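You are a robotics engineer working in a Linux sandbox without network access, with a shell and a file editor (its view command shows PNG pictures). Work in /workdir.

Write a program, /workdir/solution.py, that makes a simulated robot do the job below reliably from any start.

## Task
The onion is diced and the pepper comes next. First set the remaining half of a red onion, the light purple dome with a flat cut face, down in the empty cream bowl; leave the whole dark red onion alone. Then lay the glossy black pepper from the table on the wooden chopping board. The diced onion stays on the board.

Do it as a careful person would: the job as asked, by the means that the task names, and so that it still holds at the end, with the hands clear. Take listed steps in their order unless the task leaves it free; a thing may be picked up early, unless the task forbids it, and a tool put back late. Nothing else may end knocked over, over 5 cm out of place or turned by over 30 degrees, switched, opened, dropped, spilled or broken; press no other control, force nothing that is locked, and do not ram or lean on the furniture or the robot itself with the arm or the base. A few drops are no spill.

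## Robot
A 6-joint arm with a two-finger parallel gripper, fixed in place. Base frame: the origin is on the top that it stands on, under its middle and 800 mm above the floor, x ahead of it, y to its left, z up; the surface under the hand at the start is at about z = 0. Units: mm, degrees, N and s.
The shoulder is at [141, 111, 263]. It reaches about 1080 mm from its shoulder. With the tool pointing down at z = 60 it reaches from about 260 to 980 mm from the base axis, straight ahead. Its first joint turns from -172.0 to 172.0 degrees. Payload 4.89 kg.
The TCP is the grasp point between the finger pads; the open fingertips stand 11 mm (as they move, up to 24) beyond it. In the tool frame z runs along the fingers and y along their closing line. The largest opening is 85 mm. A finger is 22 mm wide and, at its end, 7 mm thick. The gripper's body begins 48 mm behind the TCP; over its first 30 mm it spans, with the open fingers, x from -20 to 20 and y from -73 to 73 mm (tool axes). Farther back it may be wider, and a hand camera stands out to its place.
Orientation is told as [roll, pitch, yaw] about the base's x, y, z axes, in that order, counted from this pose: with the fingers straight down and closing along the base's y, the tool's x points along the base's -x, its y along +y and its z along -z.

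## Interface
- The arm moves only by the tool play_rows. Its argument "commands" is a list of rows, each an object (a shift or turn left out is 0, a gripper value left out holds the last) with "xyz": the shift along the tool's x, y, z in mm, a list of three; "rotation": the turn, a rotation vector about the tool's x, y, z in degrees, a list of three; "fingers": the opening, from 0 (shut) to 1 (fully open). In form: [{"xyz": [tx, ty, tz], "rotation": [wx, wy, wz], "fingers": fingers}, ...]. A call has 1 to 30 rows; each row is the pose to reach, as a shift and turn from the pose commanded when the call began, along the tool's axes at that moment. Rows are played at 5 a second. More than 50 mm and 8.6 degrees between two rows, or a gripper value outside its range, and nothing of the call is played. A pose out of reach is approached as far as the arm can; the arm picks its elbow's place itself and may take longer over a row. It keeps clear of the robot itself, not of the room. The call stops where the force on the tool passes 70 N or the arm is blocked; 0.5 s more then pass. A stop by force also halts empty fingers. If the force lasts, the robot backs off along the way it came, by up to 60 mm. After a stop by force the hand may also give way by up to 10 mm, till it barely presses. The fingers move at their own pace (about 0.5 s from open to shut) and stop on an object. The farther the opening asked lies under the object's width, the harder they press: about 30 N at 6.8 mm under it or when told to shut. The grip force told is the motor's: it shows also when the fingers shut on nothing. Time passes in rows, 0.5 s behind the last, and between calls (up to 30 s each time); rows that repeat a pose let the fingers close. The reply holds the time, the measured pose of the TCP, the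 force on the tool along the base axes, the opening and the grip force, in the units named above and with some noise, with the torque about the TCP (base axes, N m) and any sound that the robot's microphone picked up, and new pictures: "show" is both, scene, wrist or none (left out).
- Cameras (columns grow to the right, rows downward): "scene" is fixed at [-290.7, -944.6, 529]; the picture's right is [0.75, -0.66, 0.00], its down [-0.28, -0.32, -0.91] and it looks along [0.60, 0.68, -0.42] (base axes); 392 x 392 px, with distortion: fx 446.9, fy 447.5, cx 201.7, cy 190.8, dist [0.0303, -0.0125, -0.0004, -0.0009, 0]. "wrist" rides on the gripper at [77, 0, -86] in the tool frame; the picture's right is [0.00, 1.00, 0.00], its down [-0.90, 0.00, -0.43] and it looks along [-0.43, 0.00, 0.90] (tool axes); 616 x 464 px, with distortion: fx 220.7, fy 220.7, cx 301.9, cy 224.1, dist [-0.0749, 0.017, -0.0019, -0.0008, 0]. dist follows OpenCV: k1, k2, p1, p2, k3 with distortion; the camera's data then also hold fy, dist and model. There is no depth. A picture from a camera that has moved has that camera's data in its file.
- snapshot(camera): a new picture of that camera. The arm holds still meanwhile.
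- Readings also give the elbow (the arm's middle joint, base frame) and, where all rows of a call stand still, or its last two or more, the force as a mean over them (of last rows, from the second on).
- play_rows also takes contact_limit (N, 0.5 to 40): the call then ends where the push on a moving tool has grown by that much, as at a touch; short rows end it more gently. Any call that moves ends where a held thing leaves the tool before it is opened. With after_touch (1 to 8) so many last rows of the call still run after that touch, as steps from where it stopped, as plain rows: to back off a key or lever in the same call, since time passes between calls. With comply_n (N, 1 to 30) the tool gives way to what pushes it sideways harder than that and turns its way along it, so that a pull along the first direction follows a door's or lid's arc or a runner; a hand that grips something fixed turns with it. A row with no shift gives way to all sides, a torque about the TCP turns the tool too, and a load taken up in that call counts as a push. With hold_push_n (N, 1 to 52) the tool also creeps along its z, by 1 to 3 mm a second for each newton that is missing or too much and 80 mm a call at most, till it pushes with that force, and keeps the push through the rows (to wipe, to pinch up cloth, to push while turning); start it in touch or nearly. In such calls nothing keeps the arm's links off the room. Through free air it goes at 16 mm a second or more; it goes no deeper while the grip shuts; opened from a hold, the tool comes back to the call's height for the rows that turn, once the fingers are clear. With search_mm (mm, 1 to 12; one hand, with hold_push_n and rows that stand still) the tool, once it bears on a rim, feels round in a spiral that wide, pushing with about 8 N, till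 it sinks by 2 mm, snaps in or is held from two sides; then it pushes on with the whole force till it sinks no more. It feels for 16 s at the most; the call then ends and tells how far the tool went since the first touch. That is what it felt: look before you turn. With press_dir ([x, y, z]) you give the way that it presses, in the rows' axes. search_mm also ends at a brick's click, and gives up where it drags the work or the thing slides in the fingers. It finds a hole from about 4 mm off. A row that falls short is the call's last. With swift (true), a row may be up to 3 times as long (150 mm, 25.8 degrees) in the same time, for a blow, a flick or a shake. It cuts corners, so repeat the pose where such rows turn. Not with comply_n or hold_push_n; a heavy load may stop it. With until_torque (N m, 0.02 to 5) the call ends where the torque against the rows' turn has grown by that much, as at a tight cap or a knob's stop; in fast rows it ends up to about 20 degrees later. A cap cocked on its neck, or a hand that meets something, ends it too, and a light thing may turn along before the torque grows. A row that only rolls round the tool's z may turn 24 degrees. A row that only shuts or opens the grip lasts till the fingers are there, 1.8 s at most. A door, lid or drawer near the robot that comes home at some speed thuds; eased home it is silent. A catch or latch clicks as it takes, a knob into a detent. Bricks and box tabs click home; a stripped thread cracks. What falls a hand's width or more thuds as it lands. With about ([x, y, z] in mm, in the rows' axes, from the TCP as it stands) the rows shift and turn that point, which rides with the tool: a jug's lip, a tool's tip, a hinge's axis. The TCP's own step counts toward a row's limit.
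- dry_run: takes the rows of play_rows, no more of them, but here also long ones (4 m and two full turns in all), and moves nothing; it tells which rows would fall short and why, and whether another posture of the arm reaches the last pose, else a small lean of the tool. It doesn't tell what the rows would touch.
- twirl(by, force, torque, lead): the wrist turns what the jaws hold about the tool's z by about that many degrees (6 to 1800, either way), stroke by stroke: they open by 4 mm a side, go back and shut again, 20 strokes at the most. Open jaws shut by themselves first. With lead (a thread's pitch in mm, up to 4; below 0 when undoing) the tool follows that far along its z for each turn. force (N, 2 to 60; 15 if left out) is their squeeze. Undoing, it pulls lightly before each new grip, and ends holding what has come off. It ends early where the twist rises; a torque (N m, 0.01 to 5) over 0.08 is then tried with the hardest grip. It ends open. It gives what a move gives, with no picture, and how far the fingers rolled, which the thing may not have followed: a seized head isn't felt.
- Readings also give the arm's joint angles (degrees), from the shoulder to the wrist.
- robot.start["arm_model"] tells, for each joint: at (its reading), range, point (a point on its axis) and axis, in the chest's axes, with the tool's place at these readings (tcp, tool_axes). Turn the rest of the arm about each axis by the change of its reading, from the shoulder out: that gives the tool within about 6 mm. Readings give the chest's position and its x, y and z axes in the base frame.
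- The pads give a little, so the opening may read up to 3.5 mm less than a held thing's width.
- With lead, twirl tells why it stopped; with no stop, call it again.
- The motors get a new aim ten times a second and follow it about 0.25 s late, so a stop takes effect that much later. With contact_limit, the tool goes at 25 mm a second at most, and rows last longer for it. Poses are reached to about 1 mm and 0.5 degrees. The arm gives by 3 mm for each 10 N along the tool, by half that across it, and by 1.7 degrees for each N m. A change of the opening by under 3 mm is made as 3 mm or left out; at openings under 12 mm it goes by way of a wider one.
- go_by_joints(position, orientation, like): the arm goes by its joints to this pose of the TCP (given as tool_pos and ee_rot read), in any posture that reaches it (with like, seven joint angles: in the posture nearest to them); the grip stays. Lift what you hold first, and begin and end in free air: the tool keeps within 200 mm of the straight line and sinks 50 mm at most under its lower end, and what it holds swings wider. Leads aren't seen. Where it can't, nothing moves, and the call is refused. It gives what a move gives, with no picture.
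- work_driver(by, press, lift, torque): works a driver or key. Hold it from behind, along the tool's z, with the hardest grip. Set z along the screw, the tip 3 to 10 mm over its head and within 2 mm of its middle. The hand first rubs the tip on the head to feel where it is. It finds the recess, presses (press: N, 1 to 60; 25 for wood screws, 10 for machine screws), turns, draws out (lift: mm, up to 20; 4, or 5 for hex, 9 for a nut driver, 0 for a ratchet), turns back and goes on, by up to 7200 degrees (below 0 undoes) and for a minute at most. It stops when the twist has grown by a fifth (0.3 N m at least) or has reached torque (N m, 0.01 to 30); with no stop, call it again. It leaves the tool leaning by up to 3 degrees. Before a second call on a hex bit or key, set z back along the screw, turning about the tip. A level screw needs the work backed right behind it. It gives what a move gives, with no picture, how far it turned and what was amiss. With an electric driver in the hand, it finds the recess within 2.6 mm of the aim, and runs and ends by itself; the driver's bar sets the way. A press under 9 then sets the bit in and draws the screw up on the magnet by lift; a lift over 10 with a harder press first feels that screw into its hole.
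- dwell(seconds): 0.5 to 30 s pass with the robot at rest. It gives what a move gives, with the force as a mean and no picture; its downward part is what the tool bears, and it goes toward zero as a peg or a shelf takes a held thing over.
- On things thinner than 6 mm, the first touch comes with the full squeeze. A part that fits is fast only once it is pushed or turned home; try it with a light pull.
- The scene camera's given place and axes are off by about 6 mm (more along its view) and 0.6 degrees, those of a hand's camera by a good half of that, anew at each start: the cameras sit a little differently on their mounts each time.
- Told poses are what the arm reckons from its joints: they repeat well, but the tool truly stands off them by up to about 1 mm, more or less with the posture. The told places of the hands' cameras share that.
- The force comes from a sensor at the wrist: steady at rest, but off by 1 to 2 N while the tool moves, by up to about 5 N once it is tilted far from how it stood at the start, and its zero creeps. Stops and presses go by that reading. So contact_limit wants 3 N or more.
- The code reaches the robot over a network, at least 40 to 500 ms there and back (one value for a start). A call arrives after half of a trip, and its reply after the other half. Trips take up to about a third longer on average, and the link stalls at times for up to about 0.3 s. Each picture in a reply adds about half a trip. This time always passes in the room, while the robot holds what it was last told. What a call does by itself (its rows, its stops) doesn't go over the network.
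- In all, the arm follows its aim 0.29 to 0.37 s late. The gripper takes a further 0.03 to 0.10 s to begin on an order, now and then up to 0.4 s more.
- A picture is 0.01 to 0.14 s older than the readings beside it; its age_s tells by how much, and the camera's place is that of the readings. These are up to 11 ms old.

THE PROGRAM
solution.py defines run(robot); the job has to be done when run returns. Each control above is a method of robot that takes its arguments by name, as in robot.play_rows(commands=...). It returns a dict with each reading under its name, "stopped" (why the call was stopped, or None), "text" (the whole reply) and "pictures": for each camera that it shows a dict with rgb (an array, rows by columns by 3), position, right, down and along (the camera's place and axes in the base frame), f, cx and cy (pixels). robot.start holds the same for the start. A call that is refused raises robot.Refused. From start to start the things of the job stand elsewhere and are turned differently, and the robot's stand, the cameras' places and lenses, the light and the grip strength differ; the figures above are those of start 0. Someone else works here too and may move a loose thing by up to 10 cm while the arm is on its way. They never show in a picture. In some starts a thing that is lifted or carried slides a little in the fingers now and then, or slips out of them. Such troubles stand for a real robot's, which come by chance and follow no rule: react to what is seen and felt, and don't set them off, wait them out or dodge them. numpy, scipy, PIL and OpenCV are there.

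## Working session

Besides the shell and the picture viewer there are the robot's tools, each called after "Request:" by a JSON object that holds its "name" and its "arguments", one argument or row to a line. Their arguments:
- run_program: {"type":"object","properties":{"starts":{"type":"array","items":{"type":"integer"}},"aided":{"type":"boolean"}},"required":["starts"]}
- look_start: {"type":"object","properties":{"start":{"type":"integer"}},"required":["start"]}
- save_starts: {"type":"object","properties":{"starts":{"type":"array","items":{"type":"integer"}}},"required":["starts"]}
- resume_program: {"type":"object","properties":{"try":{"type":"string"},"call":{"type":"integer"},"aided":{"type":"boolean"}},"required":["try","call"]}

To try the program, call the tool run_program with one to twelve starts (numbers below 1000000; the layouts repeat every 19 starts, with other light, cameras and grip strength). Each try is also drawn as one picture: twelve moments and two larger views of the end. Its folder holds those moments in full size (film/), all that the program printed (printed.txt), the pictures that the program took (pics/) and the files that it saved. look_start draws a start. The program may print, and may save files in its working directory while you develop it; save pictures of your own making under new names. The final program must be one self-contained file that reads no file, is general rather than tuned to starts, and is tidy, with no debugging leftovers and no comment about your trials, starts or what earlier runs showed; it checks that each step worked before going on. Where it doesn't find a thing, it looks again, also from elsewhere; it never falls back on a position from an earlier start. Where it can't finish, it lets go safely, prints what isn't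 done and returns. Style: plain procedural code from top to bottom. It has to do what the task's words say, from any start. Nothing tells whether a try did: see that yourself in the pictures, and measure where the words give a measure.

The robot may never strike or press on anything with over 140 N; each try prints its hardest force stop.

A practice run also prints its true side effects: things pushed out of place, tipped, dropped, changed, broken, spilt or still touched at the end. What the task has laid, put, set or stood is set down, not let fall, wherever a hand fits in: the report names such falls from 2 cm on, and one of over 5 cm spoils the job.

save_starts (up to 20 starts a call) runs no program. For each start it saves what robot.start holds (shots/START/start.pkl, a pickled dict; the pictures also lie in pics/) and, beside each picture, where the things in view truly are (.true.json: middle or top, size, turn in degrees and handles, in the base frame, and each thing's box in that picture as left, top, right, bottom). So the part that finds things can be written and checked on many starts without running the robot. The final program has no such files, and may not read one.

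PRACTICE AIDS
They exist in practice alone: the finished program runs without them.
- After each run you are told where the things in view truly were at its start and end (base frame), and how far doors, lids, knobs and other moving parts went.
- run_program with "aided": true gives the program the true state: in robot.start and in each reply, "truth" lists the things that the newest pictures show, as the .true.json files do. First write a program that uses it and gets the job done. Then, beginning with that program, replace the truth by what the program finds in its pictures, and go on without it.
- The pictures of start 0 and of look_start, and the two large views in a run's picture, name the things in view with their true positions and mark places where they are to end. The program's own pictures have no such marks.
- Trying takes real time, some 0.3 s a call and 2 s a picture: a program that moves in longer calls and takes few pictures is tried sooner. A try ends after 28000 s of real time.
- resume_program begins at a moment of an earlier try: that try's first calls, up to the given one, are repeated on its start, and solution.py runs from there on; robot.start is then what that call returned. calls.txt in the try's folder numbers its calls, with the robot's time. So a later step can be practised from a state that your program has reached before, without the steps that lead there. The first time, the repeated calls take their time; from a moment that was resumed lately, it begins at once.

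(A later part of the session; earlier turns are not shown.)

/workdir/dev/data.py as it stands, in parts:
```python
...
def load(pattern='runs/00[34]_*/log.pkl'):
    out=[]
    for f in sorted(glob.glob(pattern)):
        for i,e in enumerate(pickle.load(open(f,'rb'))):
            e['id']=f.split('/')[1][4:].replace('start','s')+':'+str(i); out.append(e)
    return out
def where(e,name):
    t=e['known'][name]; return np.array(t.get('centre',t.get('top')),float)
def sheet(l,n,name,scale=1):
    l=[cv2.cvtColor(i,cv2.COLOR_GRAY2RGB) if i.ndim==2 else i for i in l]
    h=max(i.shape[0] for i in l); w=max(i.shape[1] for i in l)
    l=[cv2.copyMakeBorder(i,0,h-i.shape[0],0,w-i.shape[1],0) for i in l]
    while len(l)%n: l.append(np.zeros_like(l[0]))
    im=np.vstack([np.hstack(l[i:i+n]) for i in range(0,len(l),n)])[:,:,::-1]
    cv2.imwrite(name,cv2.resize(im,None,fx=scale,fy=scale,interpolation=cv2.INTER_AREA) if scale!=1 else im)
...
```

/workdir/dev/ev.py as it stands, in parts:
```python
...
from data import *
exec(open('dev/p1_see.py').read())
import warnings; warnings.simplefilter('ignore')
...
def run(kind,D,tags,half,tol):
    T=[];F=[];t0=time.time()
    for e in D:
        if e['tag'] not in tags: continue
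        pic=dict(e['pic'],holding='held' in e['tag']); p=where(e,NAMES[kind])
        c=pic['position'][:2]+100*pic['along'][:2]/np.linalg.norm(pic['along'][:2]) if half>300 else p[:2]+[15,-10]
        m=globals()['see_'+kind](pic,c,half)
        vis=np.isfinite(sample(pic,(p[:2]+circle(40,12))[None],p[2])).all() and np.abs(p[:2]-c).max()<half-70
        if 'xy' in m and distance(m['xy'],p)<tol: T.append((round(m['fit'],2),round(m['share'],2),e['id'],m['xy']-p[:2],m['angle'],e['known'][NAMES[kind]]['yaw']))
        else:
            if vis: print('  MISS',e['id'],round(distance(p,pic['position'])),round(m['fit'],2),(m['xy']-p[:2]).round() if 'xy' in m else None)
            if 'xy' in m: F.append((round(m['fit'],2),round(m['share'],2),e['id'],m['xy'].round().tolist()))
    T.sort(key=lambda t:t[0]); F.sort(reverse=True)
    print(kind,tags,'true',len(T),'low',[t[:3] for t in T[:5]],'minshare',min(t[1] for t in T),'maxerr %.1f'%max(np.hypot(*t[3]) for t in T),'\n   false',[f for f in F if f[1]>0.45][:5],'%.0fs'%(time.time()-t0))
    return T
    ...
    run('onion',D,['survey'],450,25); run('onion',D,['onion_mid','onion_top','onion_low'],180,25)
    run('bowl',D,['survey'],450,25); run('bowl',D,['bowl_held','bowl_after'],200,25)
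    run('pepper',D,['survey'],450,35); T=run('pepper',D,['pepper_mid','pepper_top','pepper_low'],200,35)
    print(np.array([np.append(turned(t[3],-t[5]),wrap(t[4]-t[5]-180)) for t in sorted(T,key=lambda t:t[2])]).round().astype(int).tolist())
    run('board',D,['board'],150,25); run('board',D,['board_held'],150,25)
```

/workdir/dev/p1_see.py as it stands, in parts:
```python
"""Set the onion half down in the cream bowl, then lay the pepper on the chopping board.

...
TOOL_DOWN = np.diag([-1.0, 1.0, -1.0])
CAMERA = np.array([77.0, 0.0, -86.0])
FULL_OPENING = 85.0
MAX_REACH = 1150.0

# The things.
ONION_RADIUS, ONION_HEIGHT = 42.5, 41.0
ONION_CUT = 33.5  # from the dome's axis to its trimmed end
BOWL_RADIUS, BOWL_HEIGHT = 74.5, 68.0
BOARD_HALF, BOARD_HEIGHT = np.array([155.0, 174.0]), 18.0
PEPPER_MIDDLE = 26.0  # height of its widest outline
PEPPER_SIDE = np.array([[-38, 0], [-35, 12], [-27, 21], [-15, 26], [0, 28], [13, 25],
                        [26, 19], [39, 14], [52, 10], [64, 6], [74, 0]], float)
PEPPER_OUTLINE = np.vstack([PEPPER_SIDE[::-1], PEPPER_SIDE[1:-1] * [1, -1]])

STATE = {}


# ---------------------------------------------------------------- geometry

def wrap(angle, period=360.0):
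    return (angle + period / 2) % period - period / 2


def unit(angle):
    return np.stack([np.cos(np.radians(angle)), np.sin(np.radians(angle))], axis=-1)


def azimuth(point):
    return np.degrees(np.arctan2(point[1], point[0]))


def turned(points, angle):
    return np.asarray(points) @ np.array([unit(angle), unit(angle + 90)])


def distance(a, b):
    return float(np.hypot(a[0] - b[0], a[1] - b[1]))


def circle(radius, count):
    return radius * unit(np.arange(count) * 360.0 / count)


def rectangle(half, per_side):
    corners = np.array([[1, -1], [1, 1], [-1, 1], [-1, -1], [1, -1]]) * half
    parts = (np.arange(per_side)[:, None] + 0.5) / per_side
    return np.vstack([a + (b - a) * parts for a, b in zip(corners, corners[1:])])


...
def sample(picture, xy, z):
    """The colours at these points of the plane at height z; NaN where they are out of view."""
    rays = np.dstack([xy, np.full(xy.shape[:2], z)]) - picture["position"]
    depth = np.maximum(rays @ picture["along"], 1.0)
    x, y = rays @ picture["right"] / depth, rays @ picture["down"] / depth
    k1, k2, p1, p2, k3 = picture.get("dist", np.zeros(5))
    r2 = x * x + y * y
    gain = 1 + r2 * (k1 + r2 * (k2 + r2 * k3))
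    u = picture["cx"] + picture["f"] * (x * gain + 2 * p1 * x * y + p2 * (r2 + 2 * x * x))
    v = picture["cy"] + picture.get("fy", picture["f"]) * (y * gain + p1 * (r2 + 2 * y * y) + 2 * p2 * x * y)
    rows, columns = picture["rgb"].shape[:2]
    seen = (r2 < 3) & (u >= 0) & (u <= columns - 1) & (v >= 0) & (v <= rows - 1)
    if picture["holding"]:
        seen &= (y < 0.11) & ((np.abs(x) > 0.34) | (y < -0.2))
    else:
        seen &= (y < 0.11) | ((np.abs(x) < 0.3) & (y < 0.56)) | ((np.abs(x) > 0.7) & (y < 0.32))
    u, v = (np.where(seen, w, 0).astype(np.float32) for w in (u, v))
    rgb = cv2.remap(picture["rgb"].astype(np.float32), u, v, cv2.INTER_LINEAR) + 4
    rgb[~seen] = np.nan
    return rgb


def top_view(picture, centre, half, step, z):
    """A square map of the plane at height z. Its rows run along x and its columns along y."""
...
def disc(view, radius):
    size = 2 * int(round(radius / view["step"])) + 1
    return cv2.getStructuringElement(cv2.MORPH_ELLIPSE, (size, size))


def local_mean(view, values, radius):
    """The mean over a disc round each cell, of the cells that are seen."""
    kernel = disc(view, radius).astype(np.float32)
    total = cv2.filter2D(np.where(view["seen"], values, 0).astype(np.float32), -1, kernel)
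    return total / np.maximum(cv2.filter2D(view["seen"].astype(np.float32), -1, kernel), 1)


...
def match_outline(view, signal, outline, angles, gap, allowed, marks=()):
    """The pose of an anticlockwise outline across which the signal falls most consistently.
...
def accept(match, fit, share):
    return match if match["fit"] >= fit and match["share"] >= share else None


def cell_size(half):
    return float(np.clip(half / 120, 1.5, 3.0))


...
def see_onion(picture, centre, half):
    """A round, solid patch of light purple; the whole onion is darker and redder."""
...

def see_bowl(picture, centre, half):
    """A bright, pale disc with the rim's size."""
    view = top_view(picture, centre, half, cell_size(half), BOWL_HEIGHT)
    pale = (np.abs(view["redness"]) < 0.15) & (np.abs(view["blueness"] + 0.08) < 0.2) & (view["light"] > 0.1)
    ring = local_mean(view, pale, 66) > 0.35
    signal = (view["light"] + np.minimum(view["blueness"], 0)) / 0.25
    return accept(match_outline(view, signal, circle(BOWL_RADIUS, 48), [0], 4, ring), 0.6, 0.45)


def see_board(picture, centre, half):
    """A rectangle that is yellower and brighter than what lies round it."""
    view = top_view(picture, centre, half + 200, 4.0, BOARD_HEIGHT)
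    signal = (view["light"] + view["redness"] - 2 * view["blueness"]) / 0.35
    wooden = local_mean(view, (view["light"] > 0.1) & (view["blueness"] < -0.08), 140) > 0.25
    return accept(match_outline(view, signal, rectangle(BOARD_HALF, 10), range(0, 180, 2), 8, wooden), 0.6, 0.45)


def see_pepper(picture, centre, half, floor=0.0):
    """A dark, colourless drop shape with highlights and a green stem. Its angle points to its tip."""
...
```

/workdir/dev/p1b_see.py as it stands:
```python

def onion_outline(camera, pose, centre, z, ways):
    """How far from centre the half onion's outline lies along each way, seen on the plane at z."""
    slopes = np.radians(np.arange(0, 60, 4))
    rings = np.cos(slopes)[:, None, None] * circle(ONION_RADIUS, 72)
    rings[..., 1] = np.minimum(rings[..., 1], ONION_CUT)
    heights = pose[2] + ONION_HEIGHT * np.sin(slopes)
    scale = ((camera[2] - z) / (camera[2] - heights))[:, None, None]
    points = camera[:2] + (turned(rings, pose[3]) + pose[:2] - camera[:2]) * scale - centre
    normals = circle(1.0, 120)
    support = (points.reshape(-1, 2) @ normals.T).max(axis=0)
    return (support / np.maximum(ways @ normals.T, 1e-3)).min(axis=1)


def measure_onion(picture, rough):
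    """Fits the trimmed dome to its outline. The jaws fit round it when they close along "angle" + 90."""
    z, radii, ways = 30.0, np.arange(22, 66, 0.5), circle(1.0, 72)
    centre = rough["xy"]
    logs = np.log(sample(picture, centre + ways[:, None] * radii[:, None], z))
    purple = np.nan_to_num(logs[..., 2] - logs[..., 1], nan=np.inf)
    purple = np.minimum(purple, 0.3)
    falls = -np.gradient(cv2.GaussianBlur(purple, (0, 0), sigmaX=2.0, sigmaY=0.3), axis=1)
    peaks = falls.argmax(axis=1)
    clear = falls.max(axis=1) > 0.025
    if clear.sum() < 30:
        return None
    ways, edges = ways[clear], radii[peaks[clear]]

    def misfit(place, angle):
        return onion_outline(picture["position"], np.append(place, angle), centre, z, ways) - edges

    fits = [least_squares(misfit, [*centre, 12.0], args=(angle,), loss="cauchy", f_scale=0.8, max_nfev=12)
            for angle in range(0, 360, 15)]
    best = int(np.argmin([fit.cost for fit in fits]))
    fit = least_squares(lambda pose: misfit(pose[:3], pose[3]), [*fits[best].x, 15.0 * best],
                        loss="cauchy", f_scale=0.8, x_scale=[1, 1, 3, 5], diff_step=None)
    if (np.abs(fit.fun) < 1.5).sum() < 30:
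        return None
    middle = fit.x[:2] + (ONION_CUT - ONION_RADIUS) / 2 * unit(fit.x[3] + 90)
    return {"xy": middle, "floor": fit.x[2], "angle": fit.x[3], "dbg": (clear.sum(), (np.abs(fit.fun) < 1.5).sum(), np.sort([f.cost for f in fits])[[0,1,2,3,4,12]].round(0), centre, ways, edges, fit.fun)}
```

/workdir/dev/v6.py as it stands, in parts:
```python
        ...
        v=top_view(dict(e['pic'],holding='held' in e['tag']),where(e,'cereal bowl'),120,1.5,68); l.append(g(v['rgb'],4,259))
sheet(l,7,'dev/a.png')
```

```bash
cd /workdir; python3 - <<'E'
s=open('dev/p1_see.py').read()
s=s.replace('''FULL_OPENING = 85.0
MAX_REACH = 1150.0
''','''FULL_OPENING = 85.0
MAX_REACH = 1150.0
MAX_TWIST = 155.0  # of the hand's yaw away from the arm's direction

# How it works.
TRAVEL_HEIGHT, CARRY_HEIGHT = 230.0, 135.0
WIDE_VIEW, CLOSE_VIEW = 460.0, 280.0  # the camera's distance from the table
GRIP_FORCE = 18.0  # holds the vegetables without bruising them
TOUCH_FORCE = 4.0
ATTEMPTS = 8
''')
s=s.replace('''ONION_RADIUS, ONION_HEIGHT = 42.5, 41.0
ONION_CUT = 33.5  # from the dome's axis to its trimmed end
BOWL_RADIUS, BOWL_HEIGHT = 74.5, 68.0''','''ONION_RADII, ONION_HEIGHT = np.array([43.0, 40.5]), 41.0
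ONION_CUT = 36.0  # from the dome's axis to its trimmed end
BOWL_RADIUS, BOWL_HEIGHT = 75.0, 68.0''')
s=s.replace('''    if picture["holding"]:
        seen &= (y < 0.11) & ((np.abs(x) > 0.34) | (y < -0.2))
''','''    if picture["holding"]:
        seen &= (y < 0.11) & ((np.abs(x) > 0.33) | (y < {"onion": -0.18, "pepper": -0.6}[picture["holding"]]))
''')
s=s.replace('''STATE = {}
''','''STATE = {}


class Setback(Exception):
    """A step did not go as meant; it is tried again from a fresh look."""
''')
a=s.index("def see_bowl"); b=s.index("def see_board")
s=s[:a]+'''def see_bowl(picture, centre, half):
    """A bright, pale rim of the bowl's size."""
    view = top_view(picture, centre, half, cell_size(half), BOWL_HEIGHT)
    pale = (np.abs(view["redness"]) < 0.15) & (np.abs(view["blueness"] + 0.08) < 0.2) & (view["light"] > -0.3)
    signal = (view["light"] + np.minimum(view["blueness"], 0)) / 0.25
    rim = circle(BOWL_RADIUS + 1, 48)
    return accept(match_outline(view, signal, rim, [0], 4, local_mean(view, pale, 70) > 0.35), 0.7, 0.35)


'''+s[b:]
s=s.replace('''def see_board(picture, centre, half):
    """A rectangle that is yellower and brighter than what lies round it."""
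    view = top_view(picture, centre, half + 200, 4.0, BOARD_HEIGHT)
    signal = (view["light"] + view["redness"] - 2 * view["blueness"]) / 0.35
    wooden = local_mean(view, (view["light"] > 0.1) & (view["blueness"] < -0.08), 140) > 0.25
    return accept(match_outline(view, signal, rectangle(BOARD_HALF, 10), range(0, 180, 2), 8, wooden), 0.6, 0.45)
''','''def match_board(picture, centre, radius, angles):
    """A rectangle that is yellower and brighter than what lies round it."""
    view = top_view(picture, centre, radius + 250, 4.0, BOARD_HEIGHT)
    signal = (view["light"] + view["redness"] - 2 * view["blueness"]) / 0.35
    near = np.linalg.norm(view["xy"] - centre, axis=2) <= radius
    return match_outline(view, signal, rectangle(BOARD_HALF, 10), angles, 8, near)


def see_board(picture, centre, half):
    return accept(match_board(picture, centre, half, range(0, 180, 2)), 0.8, 0.6)
''')
s+='''

def onion_outline(camera, pose, centre, z, ways):
    """How far from centre the half onion's outline lies along each way, seen on the plane at z."""
    slopes = np.radians(np.arange(0, 60, 4))
    rings = np.cos(slopes)[:, None, None] * circle(1.0, 72) * ONION_RADII
    rings[..., 1] = np.minimum(rings[..., 1], ONION_CUT)
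    heights = pose[2] + ONION_HEIGHT * np.sin(slopes)
    scale = ((camera[2] - z) / (camera[2] - heights))[:, None, None]
    points = camera[:2] + (turned(rings, pose[3]) + pose[:2] - camera[:2]) * scale - centre
    normals = circle(1.0, 120)
    support = (points.reshape(-1, 2) @ normals.T).max(axis=0)
    return (support / np.maximum(ways @ normals.T, 1e-3)).min(axis=1)


def measure_onion(picture, centre, angles=range(0, 360, 10)):
    """Fits the trimmed dome to its outline. A hand with a yaw of "angle" takes it by its narrow way."""
    rough = see_onion(picture, centre, 160)
    if rough is None:
        raise Setback("the onion half is not where it was")
    z, radii, ways, centre = 30.0, np.arange(22, 66, 0.5), circle(1.0, 72), rough["xy"]
    logs = np.log(sample(picture, centre + ways[:, None] * radii[:, None], z))
    purple = np.minimum(np.nan_to_num(logs[..., 2] - logs[..., 1], nan=1.0), 0.3)
    falls = -np.gradient(cv2.GaussianBlur(purple, (0, 0), sigmaX=2.0, sigmaY=0.3), axis=1)
    clear = falls.max(axis=1) > 0.02
    ways, edges = ways[clear], radii[falls.argmax(axis=1)[clear]]
    if len(edges) < 30:
        raise Setback("the onion half's outline is not clear")

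    def misfit(place, angle):
        return onion_outline(picture["position"], np.append(place, angle), centre, z, ways) - edges

    fits = [least_squares(misfit, [*centre, 12.0], args=(angle,), loss="cauchy", f_scale=0.8, max_nfev=12)
            for angle in angles]
    fit, angle = min(zip(fits, angles), key=lambda pair: pair[0].cost)
    if (np.abs(fit.fun) < 2).sum() < 25:
        raise Setback("the onion half's outline does not fit")
    return {"xy": fit.x[:2] - 1.5 * unit(angle + 90), "floor": float(np.clip(fit.x[2], 0, 40)), "angle": angle}


def on_board(board, points):
    """How far inside the board's edge the points lie."""
    return (BOARD_HALF - np.abs(turned(points - board["xy"], -board["angle"]))).min(axis=-1)


def free_spots(picture, board):
    """For each way the pepper may point: the place with most room from the dice and the edge."""
    view = top_view(picture, board["xy"], 240, 2.0, BOARD_HEIGHT + 4)
    light, blueness = np.nan_to_num(view["light"]), np.nan_to_num(view["blueness"])
    mottled = cv2.morphologyEx(blueness, cv2.MORPH_TOPHAT, disc(view, 20)) > 0.12
    to_edge = on_board(board, view["xy"]).astype(np.float32)
    dice = (mottled & (blueness > -0.03) & (light > -0.1) | ~view["seen"]) & (to_edge > 8)
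    to_dice = view["step"] * cv2.distanceTransform((~dice).astype(np.uint8), cv2.DIST_L2, 5)
    body = np.vstack([PEPPER_OUTLINE, [[-62, -10], [-62, 10]]])
    jaws = rectangle(np.array([12.0, 44.0]), 8)
    spots = []
    for angle in range(0, 360, 10):
        under_body, under_jaws = np.zeros((2, 81, 81), np.uint8)
        for kernel, outline in ((under_body, body), (under_jaws, jaws)):
            cells = np.round(turned(outline, angle)[:, ::-1] / view["step"]).astype(np.int32) + 40
            cv2.fillConvexPoly(kernel, cv2.convexHull(cells), 1)
        room = np.minimum(cv2.erode(to_edge - 10, under_body), cv2.erode(to_dice, under_body | under_jaws))
        room += 0.01 * to_dice
        cell = np.unravel_index(room.argmax(), room.shape)
        spots.append({"xy": view["xy"][cell], "angle": angle, "room": float(room[cell])})
    return spots
'''
open('dev/p1_see.py','w').write(s)
E
rm dev/p1b_see.py
cat > dev/p2_act.py <<'E'


# ---------------------------------------------------------------- moving

def tool_place():
    return np.array(STATE["reading"]["tool_pos"], float)


def tool_axes():
    return Rotation.from_euler("xyz", STATE["reading"]["ee_rot"], degrees=True).as_matrix() @ TOOL_DOWN


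def axes_for(direction, twist, lean):
    """The tool's axes when it is twisted about itself and its fingers lean out along a direction."""
    return Rotation.from_euler("zyz", [twist, -lean, direction], degrees=True).as_matrix() @ TOOL_DOWN


def tool_polar():
    """The tool's radius, direction and height from the base, and its twist and lean."""
    place = tool_place()
    local = Rotation.from_euler("z", -azimuth(place), degrees=True).as_matrix() @ tool_axes() @ TOOL_DOWN
    twist, lean = azimuth([local[1, 1], local[1, 0]]), azimuth([local[2, 2], -local[0, 2]])
    return np.array([np.hypot(*place[:2]), azimuth(place), place[2], twist, lean])


def tool_yaw():
    return tool_polar()[[1, 3]].sum()


def in_reach(point, lean):
    """Whether upper arm and forearm span the way to the wrist without being stretched straight."""
    cos, sin = unit(lean)
    out = np.sqrt(max(distance(point, (60, 0)) ** 2 - 138 ** 2, 0)) - 242 * sin - 100 * cos
    return np.hypot(out, point[2] + 242 * cos - 100 * sin - 263) < 803


def lean_for(point):
    return next((lean for lean in range(45) if in_reach(point, lean)), 45)


def fingertip(opening):
    """How far the fingertips stand beyond the TCP; they swing forward as they close."""
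    return np.sqrt(57 ** 2 - (opening / 2 - 5.5) ** 2) - 32.4


def play(robot, rows, **options):
    """Plays rows and tells whether all of them ran. Notices the loss of a held thing."""
    reading = STATE["reading"] = robot.play_rows(commands=rows, **options)
    if STATE["holding"] and (reading["grasp_force"] < 2.5 or "left the tool" in (reading["stopped"] or "")):
        thing, STATE["holding"] = STATE["holding"], None
        STATE["lost_at"] = tool_place()[:2]
        raise Setback(f"the {thing} slipped out of the fingers")
    return reading["stopped"] is None


def glide(robot, point, yaw, lean, step, **options):
    """Moves on an arc round the base and tells whether it got there."""
    twist = np.clip(wrap(yaw - azimuth(point)), -MAX_TWIST, MAX_TWIST)
    goal = np.array([np.hypot(*point[:2]), azimuth(point), point[2], twist, lean])
    while True:
        start, place, axes = tool_polar(), tool_place(), tool_axes()
        change = goal - start
        length = np.linalg.norm([change[0], change[2], max(start[0], goal[0]) * np.radians(change[1])])
        turn = np.hypot(change[1] + change[3], abs(change[4]) + np.radians(abs(change[1])) * max(start[4], lean))
        count = int(np.ceil(max(1, length / step, turn / 7.5)))
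        rows = []
        for k in range(1, min(count, 22) + 1):
            radius, direction, z, twist_k, lean_k = start + change * k / count
            rotation = Rotation.from_matrix(axes.T @ axes_for(direction, twist_k, lean_k))
            rows.append({"xyz": (axes.T @ (np.append(radius * unit(direction), z) - place)).tolist(),
                         "rotation": rotation.as_rotvec(degrees=True).tolist()})
        if not play(robot, rows + rows[-1:], **options):
            return False
        if count <= 22:
            return True


def move(robot, point, yaw, lean=None, step=40.0):
    point = np.array(point, float)
    if not glide(robot, point, yaw, lean_for(point) if lean is None else lean, step):
        raise Setback(f"the arm {STATE['reading']['stopped']}")


def rise(robot, height):
    """Draws the hand back along its fingers, up to this height at least."""
    place, along = tool_place(), tool_axes()[:, 2]
    if place[2] < height - 5:
        point = place + along * (height - place[2]) / along[2]
        move(robot, point, tool_yaw(), max(tool_polar()[4], lean_for(point)), 25.0)


def travel(robot, point, yaw, lean):
    """Goes to a point; a long way is taken above the things on the table."""
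    if distance(point, tool_place()) > 170:
        height = CARRY_HEIGHT if STATE["holding"] else TRAVEL_HEIGHT
        rise(robot, height)
        if point[2] < height - 5:
            move(robot, [point[0], point[1], height], yaw)
    move(robot, point, yaw, lean)


def feel_down(robot, point, yaw, lean):
    """Goes slowly to a point and tells whether it touched first. A touch counts once it repeats."""
    for _ in range(5):
        before = tool_place()[2]
        if glide(robot, np.array(point, float), yaw, lean, 10.0, contact_limit=TOUCH_FORCE):
            return False
        if before - tool_place()[2] < 2:
            break
    return True


def set_opening(robot, opening):
    STATE["asked"] = min(opening, FULL_OPENING)
    play(robot, [{"fingers": STATE["asked"] / FULL_OPENING}] * 2)


def squeeze(robot, narrowest):
    """Closes by small steps till the grip is firm but gentle; tells whether it is so, on a wide thing."""
    while STATE["reading"]["opening"] > narrowest:
        force, opening = STATE["reading"]["grasp_force"], STATE["reading"]["opening"]
        if force > GRIP_FORCE - 4 or opening - STATE["asked"] > 6.8:
            return True
        set_opening(robot, STATE["asked"] - np.clip((GRIP_FORCE - force) / 2.6, 3.1, 5.0))
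    return False


def let_go(robot, margin):
    STATE["holding"] = None
    set_opening(robot, STATE["reading"]["opening"] + margin)
    rise(robot, CARRY_HEIGHT)
    set_opening(robot, FULL_OPENING)


# ---------------------------------------------------------------- looking

def look(robot):
    picture = dict(robot.snapshot(camera="wrist")["pictures"]["wrist"], holding=STATE["holding"])
    picture["position"] = np.array(picture["position"]) - tool_axes()[:, :2] @ STATE["camera_error"]
    return picture


def look_at(robot, xy, away, yaw=None, ahead=0.0):
    """Takes a picture from this far above a place, which lies a little ahead of the camera if asked."""
    yaw = azimuth(xy) if yaw is None else yaw
    for lean in range(45):
        axes = axes_for(azimuth(xy), yaw - azimuth(xy), lean)
        point = np.append(xy, 0.0) - axes @ (CAMERA + [-ahead, 0.0, away])
        if in_reach(point, lean):
            break
    travel(robot, point, yaw, lean)
    return look(robot)


def find(robot, see, near, close=CLOSE_VIEW):
    """Looks near a place, then all over the table, and confirms what it sees from right above it."""
    stations = [500 * unit(a) for a in range(-100, 101, 50)] + [820 * unit(a) for a in range(-80, 61, 35)]
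    stations.sort(key=lambda station: distance(station, near))
    for station in [near] + stations:
        station = station * np.clip(np.hypot(*station), 450, 950) / np.hypot(*station)
        found = see(look_at(robot, station, WIDE_VIEW, ahead=50), station, 450)
        if found:
            found = see(look_at(robot, found["xy"], close, ahead=0.1 * close), found["xy"], 180)
        if found:
            return found
    return None


# ---------------------------------------------------------------- picking up

def take(robot, thing, widths):
    """Closes on the thing between the fingers, lifts it and checks that it came along."""
    set_opening(robot, min(widths[1], FULL_OPENING - 4))
    if not squeeze(robot, widths[0]):
        raise Setback(f"the fingers did not get a good hold of the {thing}")
    STATE["holding"], STATE["taken_at"] = thing, (tool_place(), tool_yaw(), tool_polar()[4])
    rise(robot, CARRY_HEIGHT)
    squeeze(robot, widths[0] - 6)


def study_onion(robot, xy):
    """Measures the onion half from above. Views with the hand turned round show the camera's own error."""
    onion = measure_onion(look_at(robot, xy, 220), xy)
    twist = wrap(onion["angle"] - azimuth(xy), 180)
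    yaw = azimuth(xy) + twist
    first = measure_onion(look_at(robot, onion["xy"], onion["floor"] + 200, yaw), onion["xy"])
    if STATE["camera_error"].any():
        return first
    near_axes, other_yaw = tool_axes()[:2, :2], azimuth(xy) + np.clip(wrap(twist + 180), -140, 140)
    other = measure_onion(look_at(robot, first["xy"], first["floor"] + 200, other_yaw), first["xy"], [first["angle"]])
    other_axes = tool_axes()[:2, :2]
    onion = measure_onion(look_at(robot, first["xy"], first["floor"] + 200, yaw), first["xy"], [first["angle"]])
    if distance(onion["xy"], first["xy"]) > 3:
        raise Setback("the onion half has been moved")
    STATE["camera_error"] = np.linalg.solve(near_axes - other_axes, onion["xy"] - other["xy"])
    onion["xy"] = onion["xy"] - near_axes @ STATE["camera_error"]
    return onion


def pick_onion(robot, xy):
    """Takes the dome low down by its narrow way, with the fingertips just clear of what it lies on."""
    onion = study_onion(robot, xy)
    yaw = azimuth(onion["xy"]) + wrap(onion["angle"] - azimuth(onion["xy"]), 180)
    grasp = np.append(onion["xy"], onion["floor"] + 15)
    lean = lean_for(grasp)
    along = axes_for(azimuth(grasp), 0, lean)[:, 2]
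    move(robot, grasp - 62 * along, yaw, lean)
    if distance(measure_onion(look(robot), onion["xy"], [onion["angle"]])["xy"], onion["xy"]) > 5:
        raise Setback("the onion half has been moved")
    feel_down(robot, grasp + 25 * along, yaw, lean)
    if tool_place()[2] > grasp[2] + 16:
        raise Setback("a finger met something beside the onion half")
    move(robot, tool_place() - (fingertip(70) - fingertip(FULL_OPENING)) * along, yaw, lean)
    take(robot, "onion", (63, 78))


def pick_pepper(robot, pepper, board, turn):
    """Takes the pepper across its thick end; returns the angle from the hand's yaw to its tip."""
    floor = BOARD_HEIGHT if on_board(board, pepper["xy"]) > 0 else 0.0
    yaw = azimuth(pepper["xy"]) + wrap(pepper["angle"] - azimuth(pepper["xy"]), 180) + turn
    pepper = see_pepper(look_at(robot, pepper["xy"], CLOSE_VIEW, yaw), pepper["xy"], 160, floor)
    if pepper is None:
        raise Setback("the pepper is not where it was")
    yaw += wrap(pepper["angle"] - yaw, 180)
    grasp = np.append(pepper["xy"], floor + 28)
    lean = lean_for(grasp)
    along = axes_for(azimuth(grasp), 0, lean)[:, 2]
    move(robot, grasp - 130 * along, yaw, lean)
    if glide(robot, grasp - 70 * along, yaw, lean, 10.0, contact_limit=2 * TOUCH_FORCE):
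        again = see_pepper(look(robot), pepper["xy"], 160, floor)
        if again is None or distance(again["xy"], pepper["xy"]) > 14:
            raise Setback("the pepper has been moved")
    if feel_down(robot, grasp, yaw, lean):
        if tool_place()[2] > grasp[2] + 22:
            STATE["blocked"] += 1
            raise Setback("the hand met something beside the pepper")
        move(robot, tool_place() - 9 * along, yaw, lean)
    take(robot, "pepper", (44, 70))
    return pepper["angle"] - tool_yaw()


# ---------------------------------------------------------------- setting down

def set_in_bowl(robot, bowl):
    """Follows the bowl with the camera on the way down and opens once the onion rests in it."""
    heights = [CARRY_HEIGHT + 25, 118.0]
    for _ in range(ATTEMPTS):
        yaw = azimuth(bowl["xy"])
        point = np.append(bowl["xy"], heights[0])
        travel(robot, point, yaw, lean_for(point))
        squeeze(robot, 58)
        seen = see_bowl(look(robot), bowl["xy"], 220) or find(robot, see_bowl, bowl["xy"], 330)
        if seen is None:
            break
        steady = distance(seen["xy"], point) < 12
        bowl.update(seen)
        if steady and len(heights) > 1:
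            heights.pop(0)
        elif steady:
            lean = lean_for(np.append(bowl["xy"], 60))
            move(robot, np.append(bowl["xy"], 108), yaw)
            feel_down(robot, np.append(bowl["xy"], 15), yaw, lean)
            if tool_place()[2] < 58 + 0.4 * lean:
                let_go(robot, 9)
                return
            rise(robot, CARRY_HEIGHT)
        else:
            heights = [CARRY_HEIGHT + 25, 118.0]
    raise Setback("the onion half could not be set into the bowl")


def lay_on_board(robot, board, spots, tip):
    """Lays the held pepper on the roomiest spot that the wrist can turn to."""
    spots = [spot for spot in spots if abs(wrap(spot["angle"] - tip - azimuth(spot["xy"]))) < MAX_TWIST - 10]
    twist = tool_polar()[3]
    spot = max(spots, key=lambda s: s["room"] - 0.015 * abs(wrap(s["angle"] - tip - azimuth(s["xy"])) - twist))
    xy, yaw = spot["xy"], spot["angle"] - tip
    move(robot, np.append(xy, CARRY_HEIGHT), yaw)
    squeeze(robot, 40)
    if match_board(look(robot), board["xy"], 12, [board["angle"]])["fit"] < 0.5:
        moved = find(robot, see_board, board["xy"], WIDE_VIEW)
        if moved is None:
            raise Setback("the board is not where it was")
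        turn = wrap(moved["angle"] - board["angle"], 180)
        xy, yaw = moved["xy"] + turned(xy - board["xy"], turn), yaw + turn
        move(robot, np.append(xy, CARRY_HEIGHT), yaw)
    lean = lean_for(np.append(xy, 60))
    move(robot, np.append(xy, BOARD_HEIGHT + 80), yaw)
    if not feel_down(robot, np.append(xy, BOARD_HEIGHT + 10), yaw, lean):
        raise Setback("the pepper did not come to rest on the board")
    let_go(robot, 18)
    return xy


def recover(robot):
    """Puts a thing that is still held back where it was taken, and draws the open hand away."""
    try:
        if STATE["holding"]:
            place, yaw, lean = STATE["taken_at"]
            rise(robot, CARRY_HEIGHT)
            move(robot, np.append(place[:2], CARRY_HEIGHT), yaw)
            feel_down(robot, place - [0, 0, 15], yaw, lean)
            let_go(robot, 12)
    except (Setback, robot.Refused) as reason:
        print(f"While putting it back: {reason}.")
    if not STATE["holding"]:
        if STATE["asked"] < FULL_OPENING:
            set_opening(robot, STATE["reading"]["opening"] + 15)
        play(robot, [{"xyz": [0.0, 0.0, -20.0 * k]} for k in range(1, 2 + int(max(0, 120 - tool_place()[2]) / 20))])
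        set_opening(robot, FULL_OPENING)


# ---------------------------------------------------------------- the job

def onion_into_bowl(robot):
    near, bowl, set_down = tool_place()[:2], None, False
    for attempts_left in range(ATTEMPTS, -1, -1):
        try:
            bowl = bowl or find(robot, see_bowl, 1.5 * near)
            onion = bowl and find(robot, see_onion, STATE.pop("lost_at", near))
            if not onion:
                return False
            near = onion["xy"]
            if distance(near, bowl["xy"]) < 50 and (set_down or attempts_left < 3):
                return True
            if attempts_left:
                set_down = False
                pick_onion(robot, near)
                set_in_bowl(robot, bowl)
                near, set_down = bowl["xy"], True
        except (Setback, robot.Refused) as reason:
            print(f"Looking again: {reason}.")
            recover(robot)
    return False


def pepper_onto_board(robot, near):
    board_near, set_down = near, False
    for attempts_left in range(ATTEMPTS, -1, -1):
        try:
            board = find(robot, see_board, board_near, WIDE_VIEW)
            if not board:
                return False
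            board_near = board["xy"]
            spots = free_spots(look(robot), board)
            pepper = find(robot, see_pepper, STATE.pop("lost_at", near))
            if not pepper:
                return False
            near = pepper["xy"]
            body = near + turned(PEPPER_OUTLINE, pepper["angle"])
            if on_board(board, body).min() > 0 and (set_down or attempts_left < 3):
                return True
            if attempts_left:
                set_down = False
                tip = pick_pepper(robot, pepper, board, 180 * (STATE["blocked"] % 2))
                near, set_down = lay_on_board(robot, board, spots, tip), True
        except (Setback, robot.Refused) as reason:
            print(f"Looking again: {reason}.")
            recover(robot)
    return False


def run(robot):
    STATE.clear()
    STATE.update(reading=robot.start, holding=None, asked=FULL_OPENING, camera_error=np.zeros(2), blocked=0)
    if not onion_into_bowl(robot):
        print("Not done: the onion half is not in the bowl, and the pepper is not on the board.")
    elif not pepper_onto_board(robot, STATE["taken_at"][0][:2]):
        print("Not done: the pepper is not on the board.")
    else:
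        print("Done: the onion half is in the bowl and the pepper lies on the board.")
    recover(robot)
E
cat > dev/p3_dbg.py <<'E'


# ---- development tracing
import pickle as _pk
_LOG = []; _T = open("trace.txt", "w")
def _f(v):
    if isinstance(v, dict): return "{" + " ".join(f"{k}={_f(x)}" for k, x in v.items() if k not in ("score",)) + "}" if "rgb" not in v else f"pic{v.get('n')}"
    if isinstance(v, (list, tuple, np.ndarray, range)): return "[" + " ".join(_f(x) for x in list(v)[:4]) + "]"
    if isinstance(v, (float, np.floating)): return f"{v:.2f}" if abs(v) < 3 else f"{v:.1f}"
    if callable(v): return getattr(v, "__name__", "")
    return str(v) if isinstance(v, (int, str, bool, np.integer, type(None))) else ""
def _trace(name):
    fn = globals()[name]
    def w(*a, **k):
        try: out = fn(*a, **k)
        except Exception as e:
            print(name, _f([x for x in a if x is not _R]), "RAISED", e, file=_T, flush=True); raise
        r = STATE["reading"]
        if name == "look":
            out["n"] = len(_LOG); _LOG.append(dict(pic=out, pose=(tool_place(), tool_axes()), opening=r["opening"], clock=r["clock"])); return out
        tail = f'| t{r["clock"]:.0f} {_f(r["tool_pos"])} w{r["opening"]} g{r["grasp_force"]} F{_f(r["contact_force"])}' if a[0] is _R else ""
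        print(name, _f([x for x in a if x is not _R]), "->", _f(out if name != "free_spots" else max(out, key=lambda s: s["room"])), tail, file=_T, flush=True)
        return out
    w.__name__ = name
    globals()[name] = w
for _n in "look see_onion see_bowl see_pepper match_board measure_onion free_spots study_onion feel_down squeeze let_go recover take".split(): _trace(_n)
_run = run
def run(robot):
    global _R
    _R = robot
    try: _run(robot)
    finally:
        print("camera_error", STATE["camera_error"], file=_T, flush=True); _pk.dump(_LOG, open("log2.pkl", "wb"))
E
cat > dev/mk.sh <<'E'
cd /workdir; if [ "$1" = final ]; then cat dev/p1_see.py dev/p2_act.py > solution.py; else cat dev/p1_see.py dev/p2_act.py dev/p3_dbg.py > solution.py; fi; python3 -m py_compile solution.py
E
sh dev/mk.sh
sed -i "s/pic=dict(e\['pic'\],holding='held' in e\['tag'\])/pic=dict(e['pic'],holding={'board_held':'pepper','bowl_held':'onion','onion_held':'onion'}.get(e['tag']))/" dev/ev.py
cat > dev/v8.py <<'E'
import sys; sys.path.insert(0,'dev')
from ev import *
np.set_printoptions(precision=1,suppress=True,linewidth=200)
def g(a,lo,hi): return np.nan_to_num(np.clip((a-lo)/(hi-lo),0,1)*255).astype('u1')
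D=load(); l=[]
run('bowl',D,['survey'],450,25); run('bowl',D,['bowl_held','bowl_after'],200,25); run('board',D,['survey'],450,25)
for e in D:
    b=where(e,'chopping board')[:2]; y=e['known']['chopping board']['yaw']
    if e['tag']=='board_held':
        pic=dict(e['pic'],holding='pepper'); print(e['id'],[tuple(round(match_board(pic,b+d,12,[y])[k],2) for k in('fit','share')) for d in ([0,0],[35,0],[0,35],[-30,-30])])
    if e['tag']=='board':
        pic=dict(e['pic'],holding=None); B=see_board(pic,b,150); sp=max(free_spots(pic,B),key=lambda s:s['room'])
        v=top_view(pic,b,200,2.6,18); im=g(v['rgb'],4,259).copy()
        P=(turned(PEPPER_OUTLINE,sp['angle'])+sp['xy']-v['xy'][0,0])/v['step']; cv2.polylines(im,[P[:,::-1].round().astype('i4')],True,(0,0,0)); cv2.putText(im,'%.0f'%sp['room'],(2,150),0,0.5,(0,255,0)); l.append(im)
sheet(l,10,'dev/a.png')
E
python3 dev/v8.py
```

```text
  MISS s27:1 447 0.6 [-395. -667.]
bowl ['survey'] true 28 low [(0.7, 1.0, 's19:2'), (0.77, 1.0, 's27:3'), (0.77, 0.83, 's27:5'), (0.79, 0.52, 's24:4'), (0.84, 1.0, 's21:4')] minshare 0.52 maxerr 14.2 
   false [(0.64, 0.73, 's20:1', [348.0, -567.0]), (0.63, 0.75, 's20:0', [318.0, -580.0]), (0.63, 0.56, 's24:0', [442.0, -580.0]), (0.63, 0.52, 's29:0', [-312.0, -703.0]), (0.6, 1.0, 's29:3', [768.0, -205.0])] 3s
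bowl ['bowl_held', 'bowl_after'] true 33 low [(0.6, 1.0, 's19:14'), (0.77, 0.52, 's19:13'), (0.82, 0.5, 's27:13'), (0.83, 0.52, 's19:12'), (0.86, 0.6, 's27:12')] minshare 0.48 maxerr 6.9 
   false [] 1s
board ['survey'] true 51 low [(0.97, 0.88, 's28:0'), (0.98, 0.9, 's6:0'), (0.99, 0.8, 's24:2'), (0.99, 0.88, 's28:5'), (0.99, 0.9, 's29:1')] minshare 0.5 maxerr 12.9 
   false [(0.72, 0.85, 's20:2', [433.0, -531.0]), (0.71, 0.78, 's24:0', [572.0, -513.0]), (0.54, 0.93, 's19:3', [758.0, -224.0]), (0.5, 0.82, 's21:4', [957.0, 3.0]), (0.46, 0.9, 's29:2', [853.0, -225.0])] 9s
s6:20 [(1.0, 0.2), (0.44, 0.1), (0.93, 0.17), (0.0, 0.0)]
s20:20 [(1.0, 0.23), (0.23, 0.1), (0.9, 0.23), (0.16, 0.23)]
s23:20 [(1.0, 0.2), (0.36, 0.1), (1.0, 0.17), (0.24, 0.28)]
s24:20 [(0.7, 0.2), (0.23, 0.12), (0.75, 0.2), (0.41, 0.25)]
s26:20 [(0.81, 0.2), (0.42, 0.1), (0.82, 0.2), (0.24, 0.25)]
s28:20 [(0.95, 0.23), (0.52, 0.1), (0.8, 0.23), (0.46, 0.25)]
```

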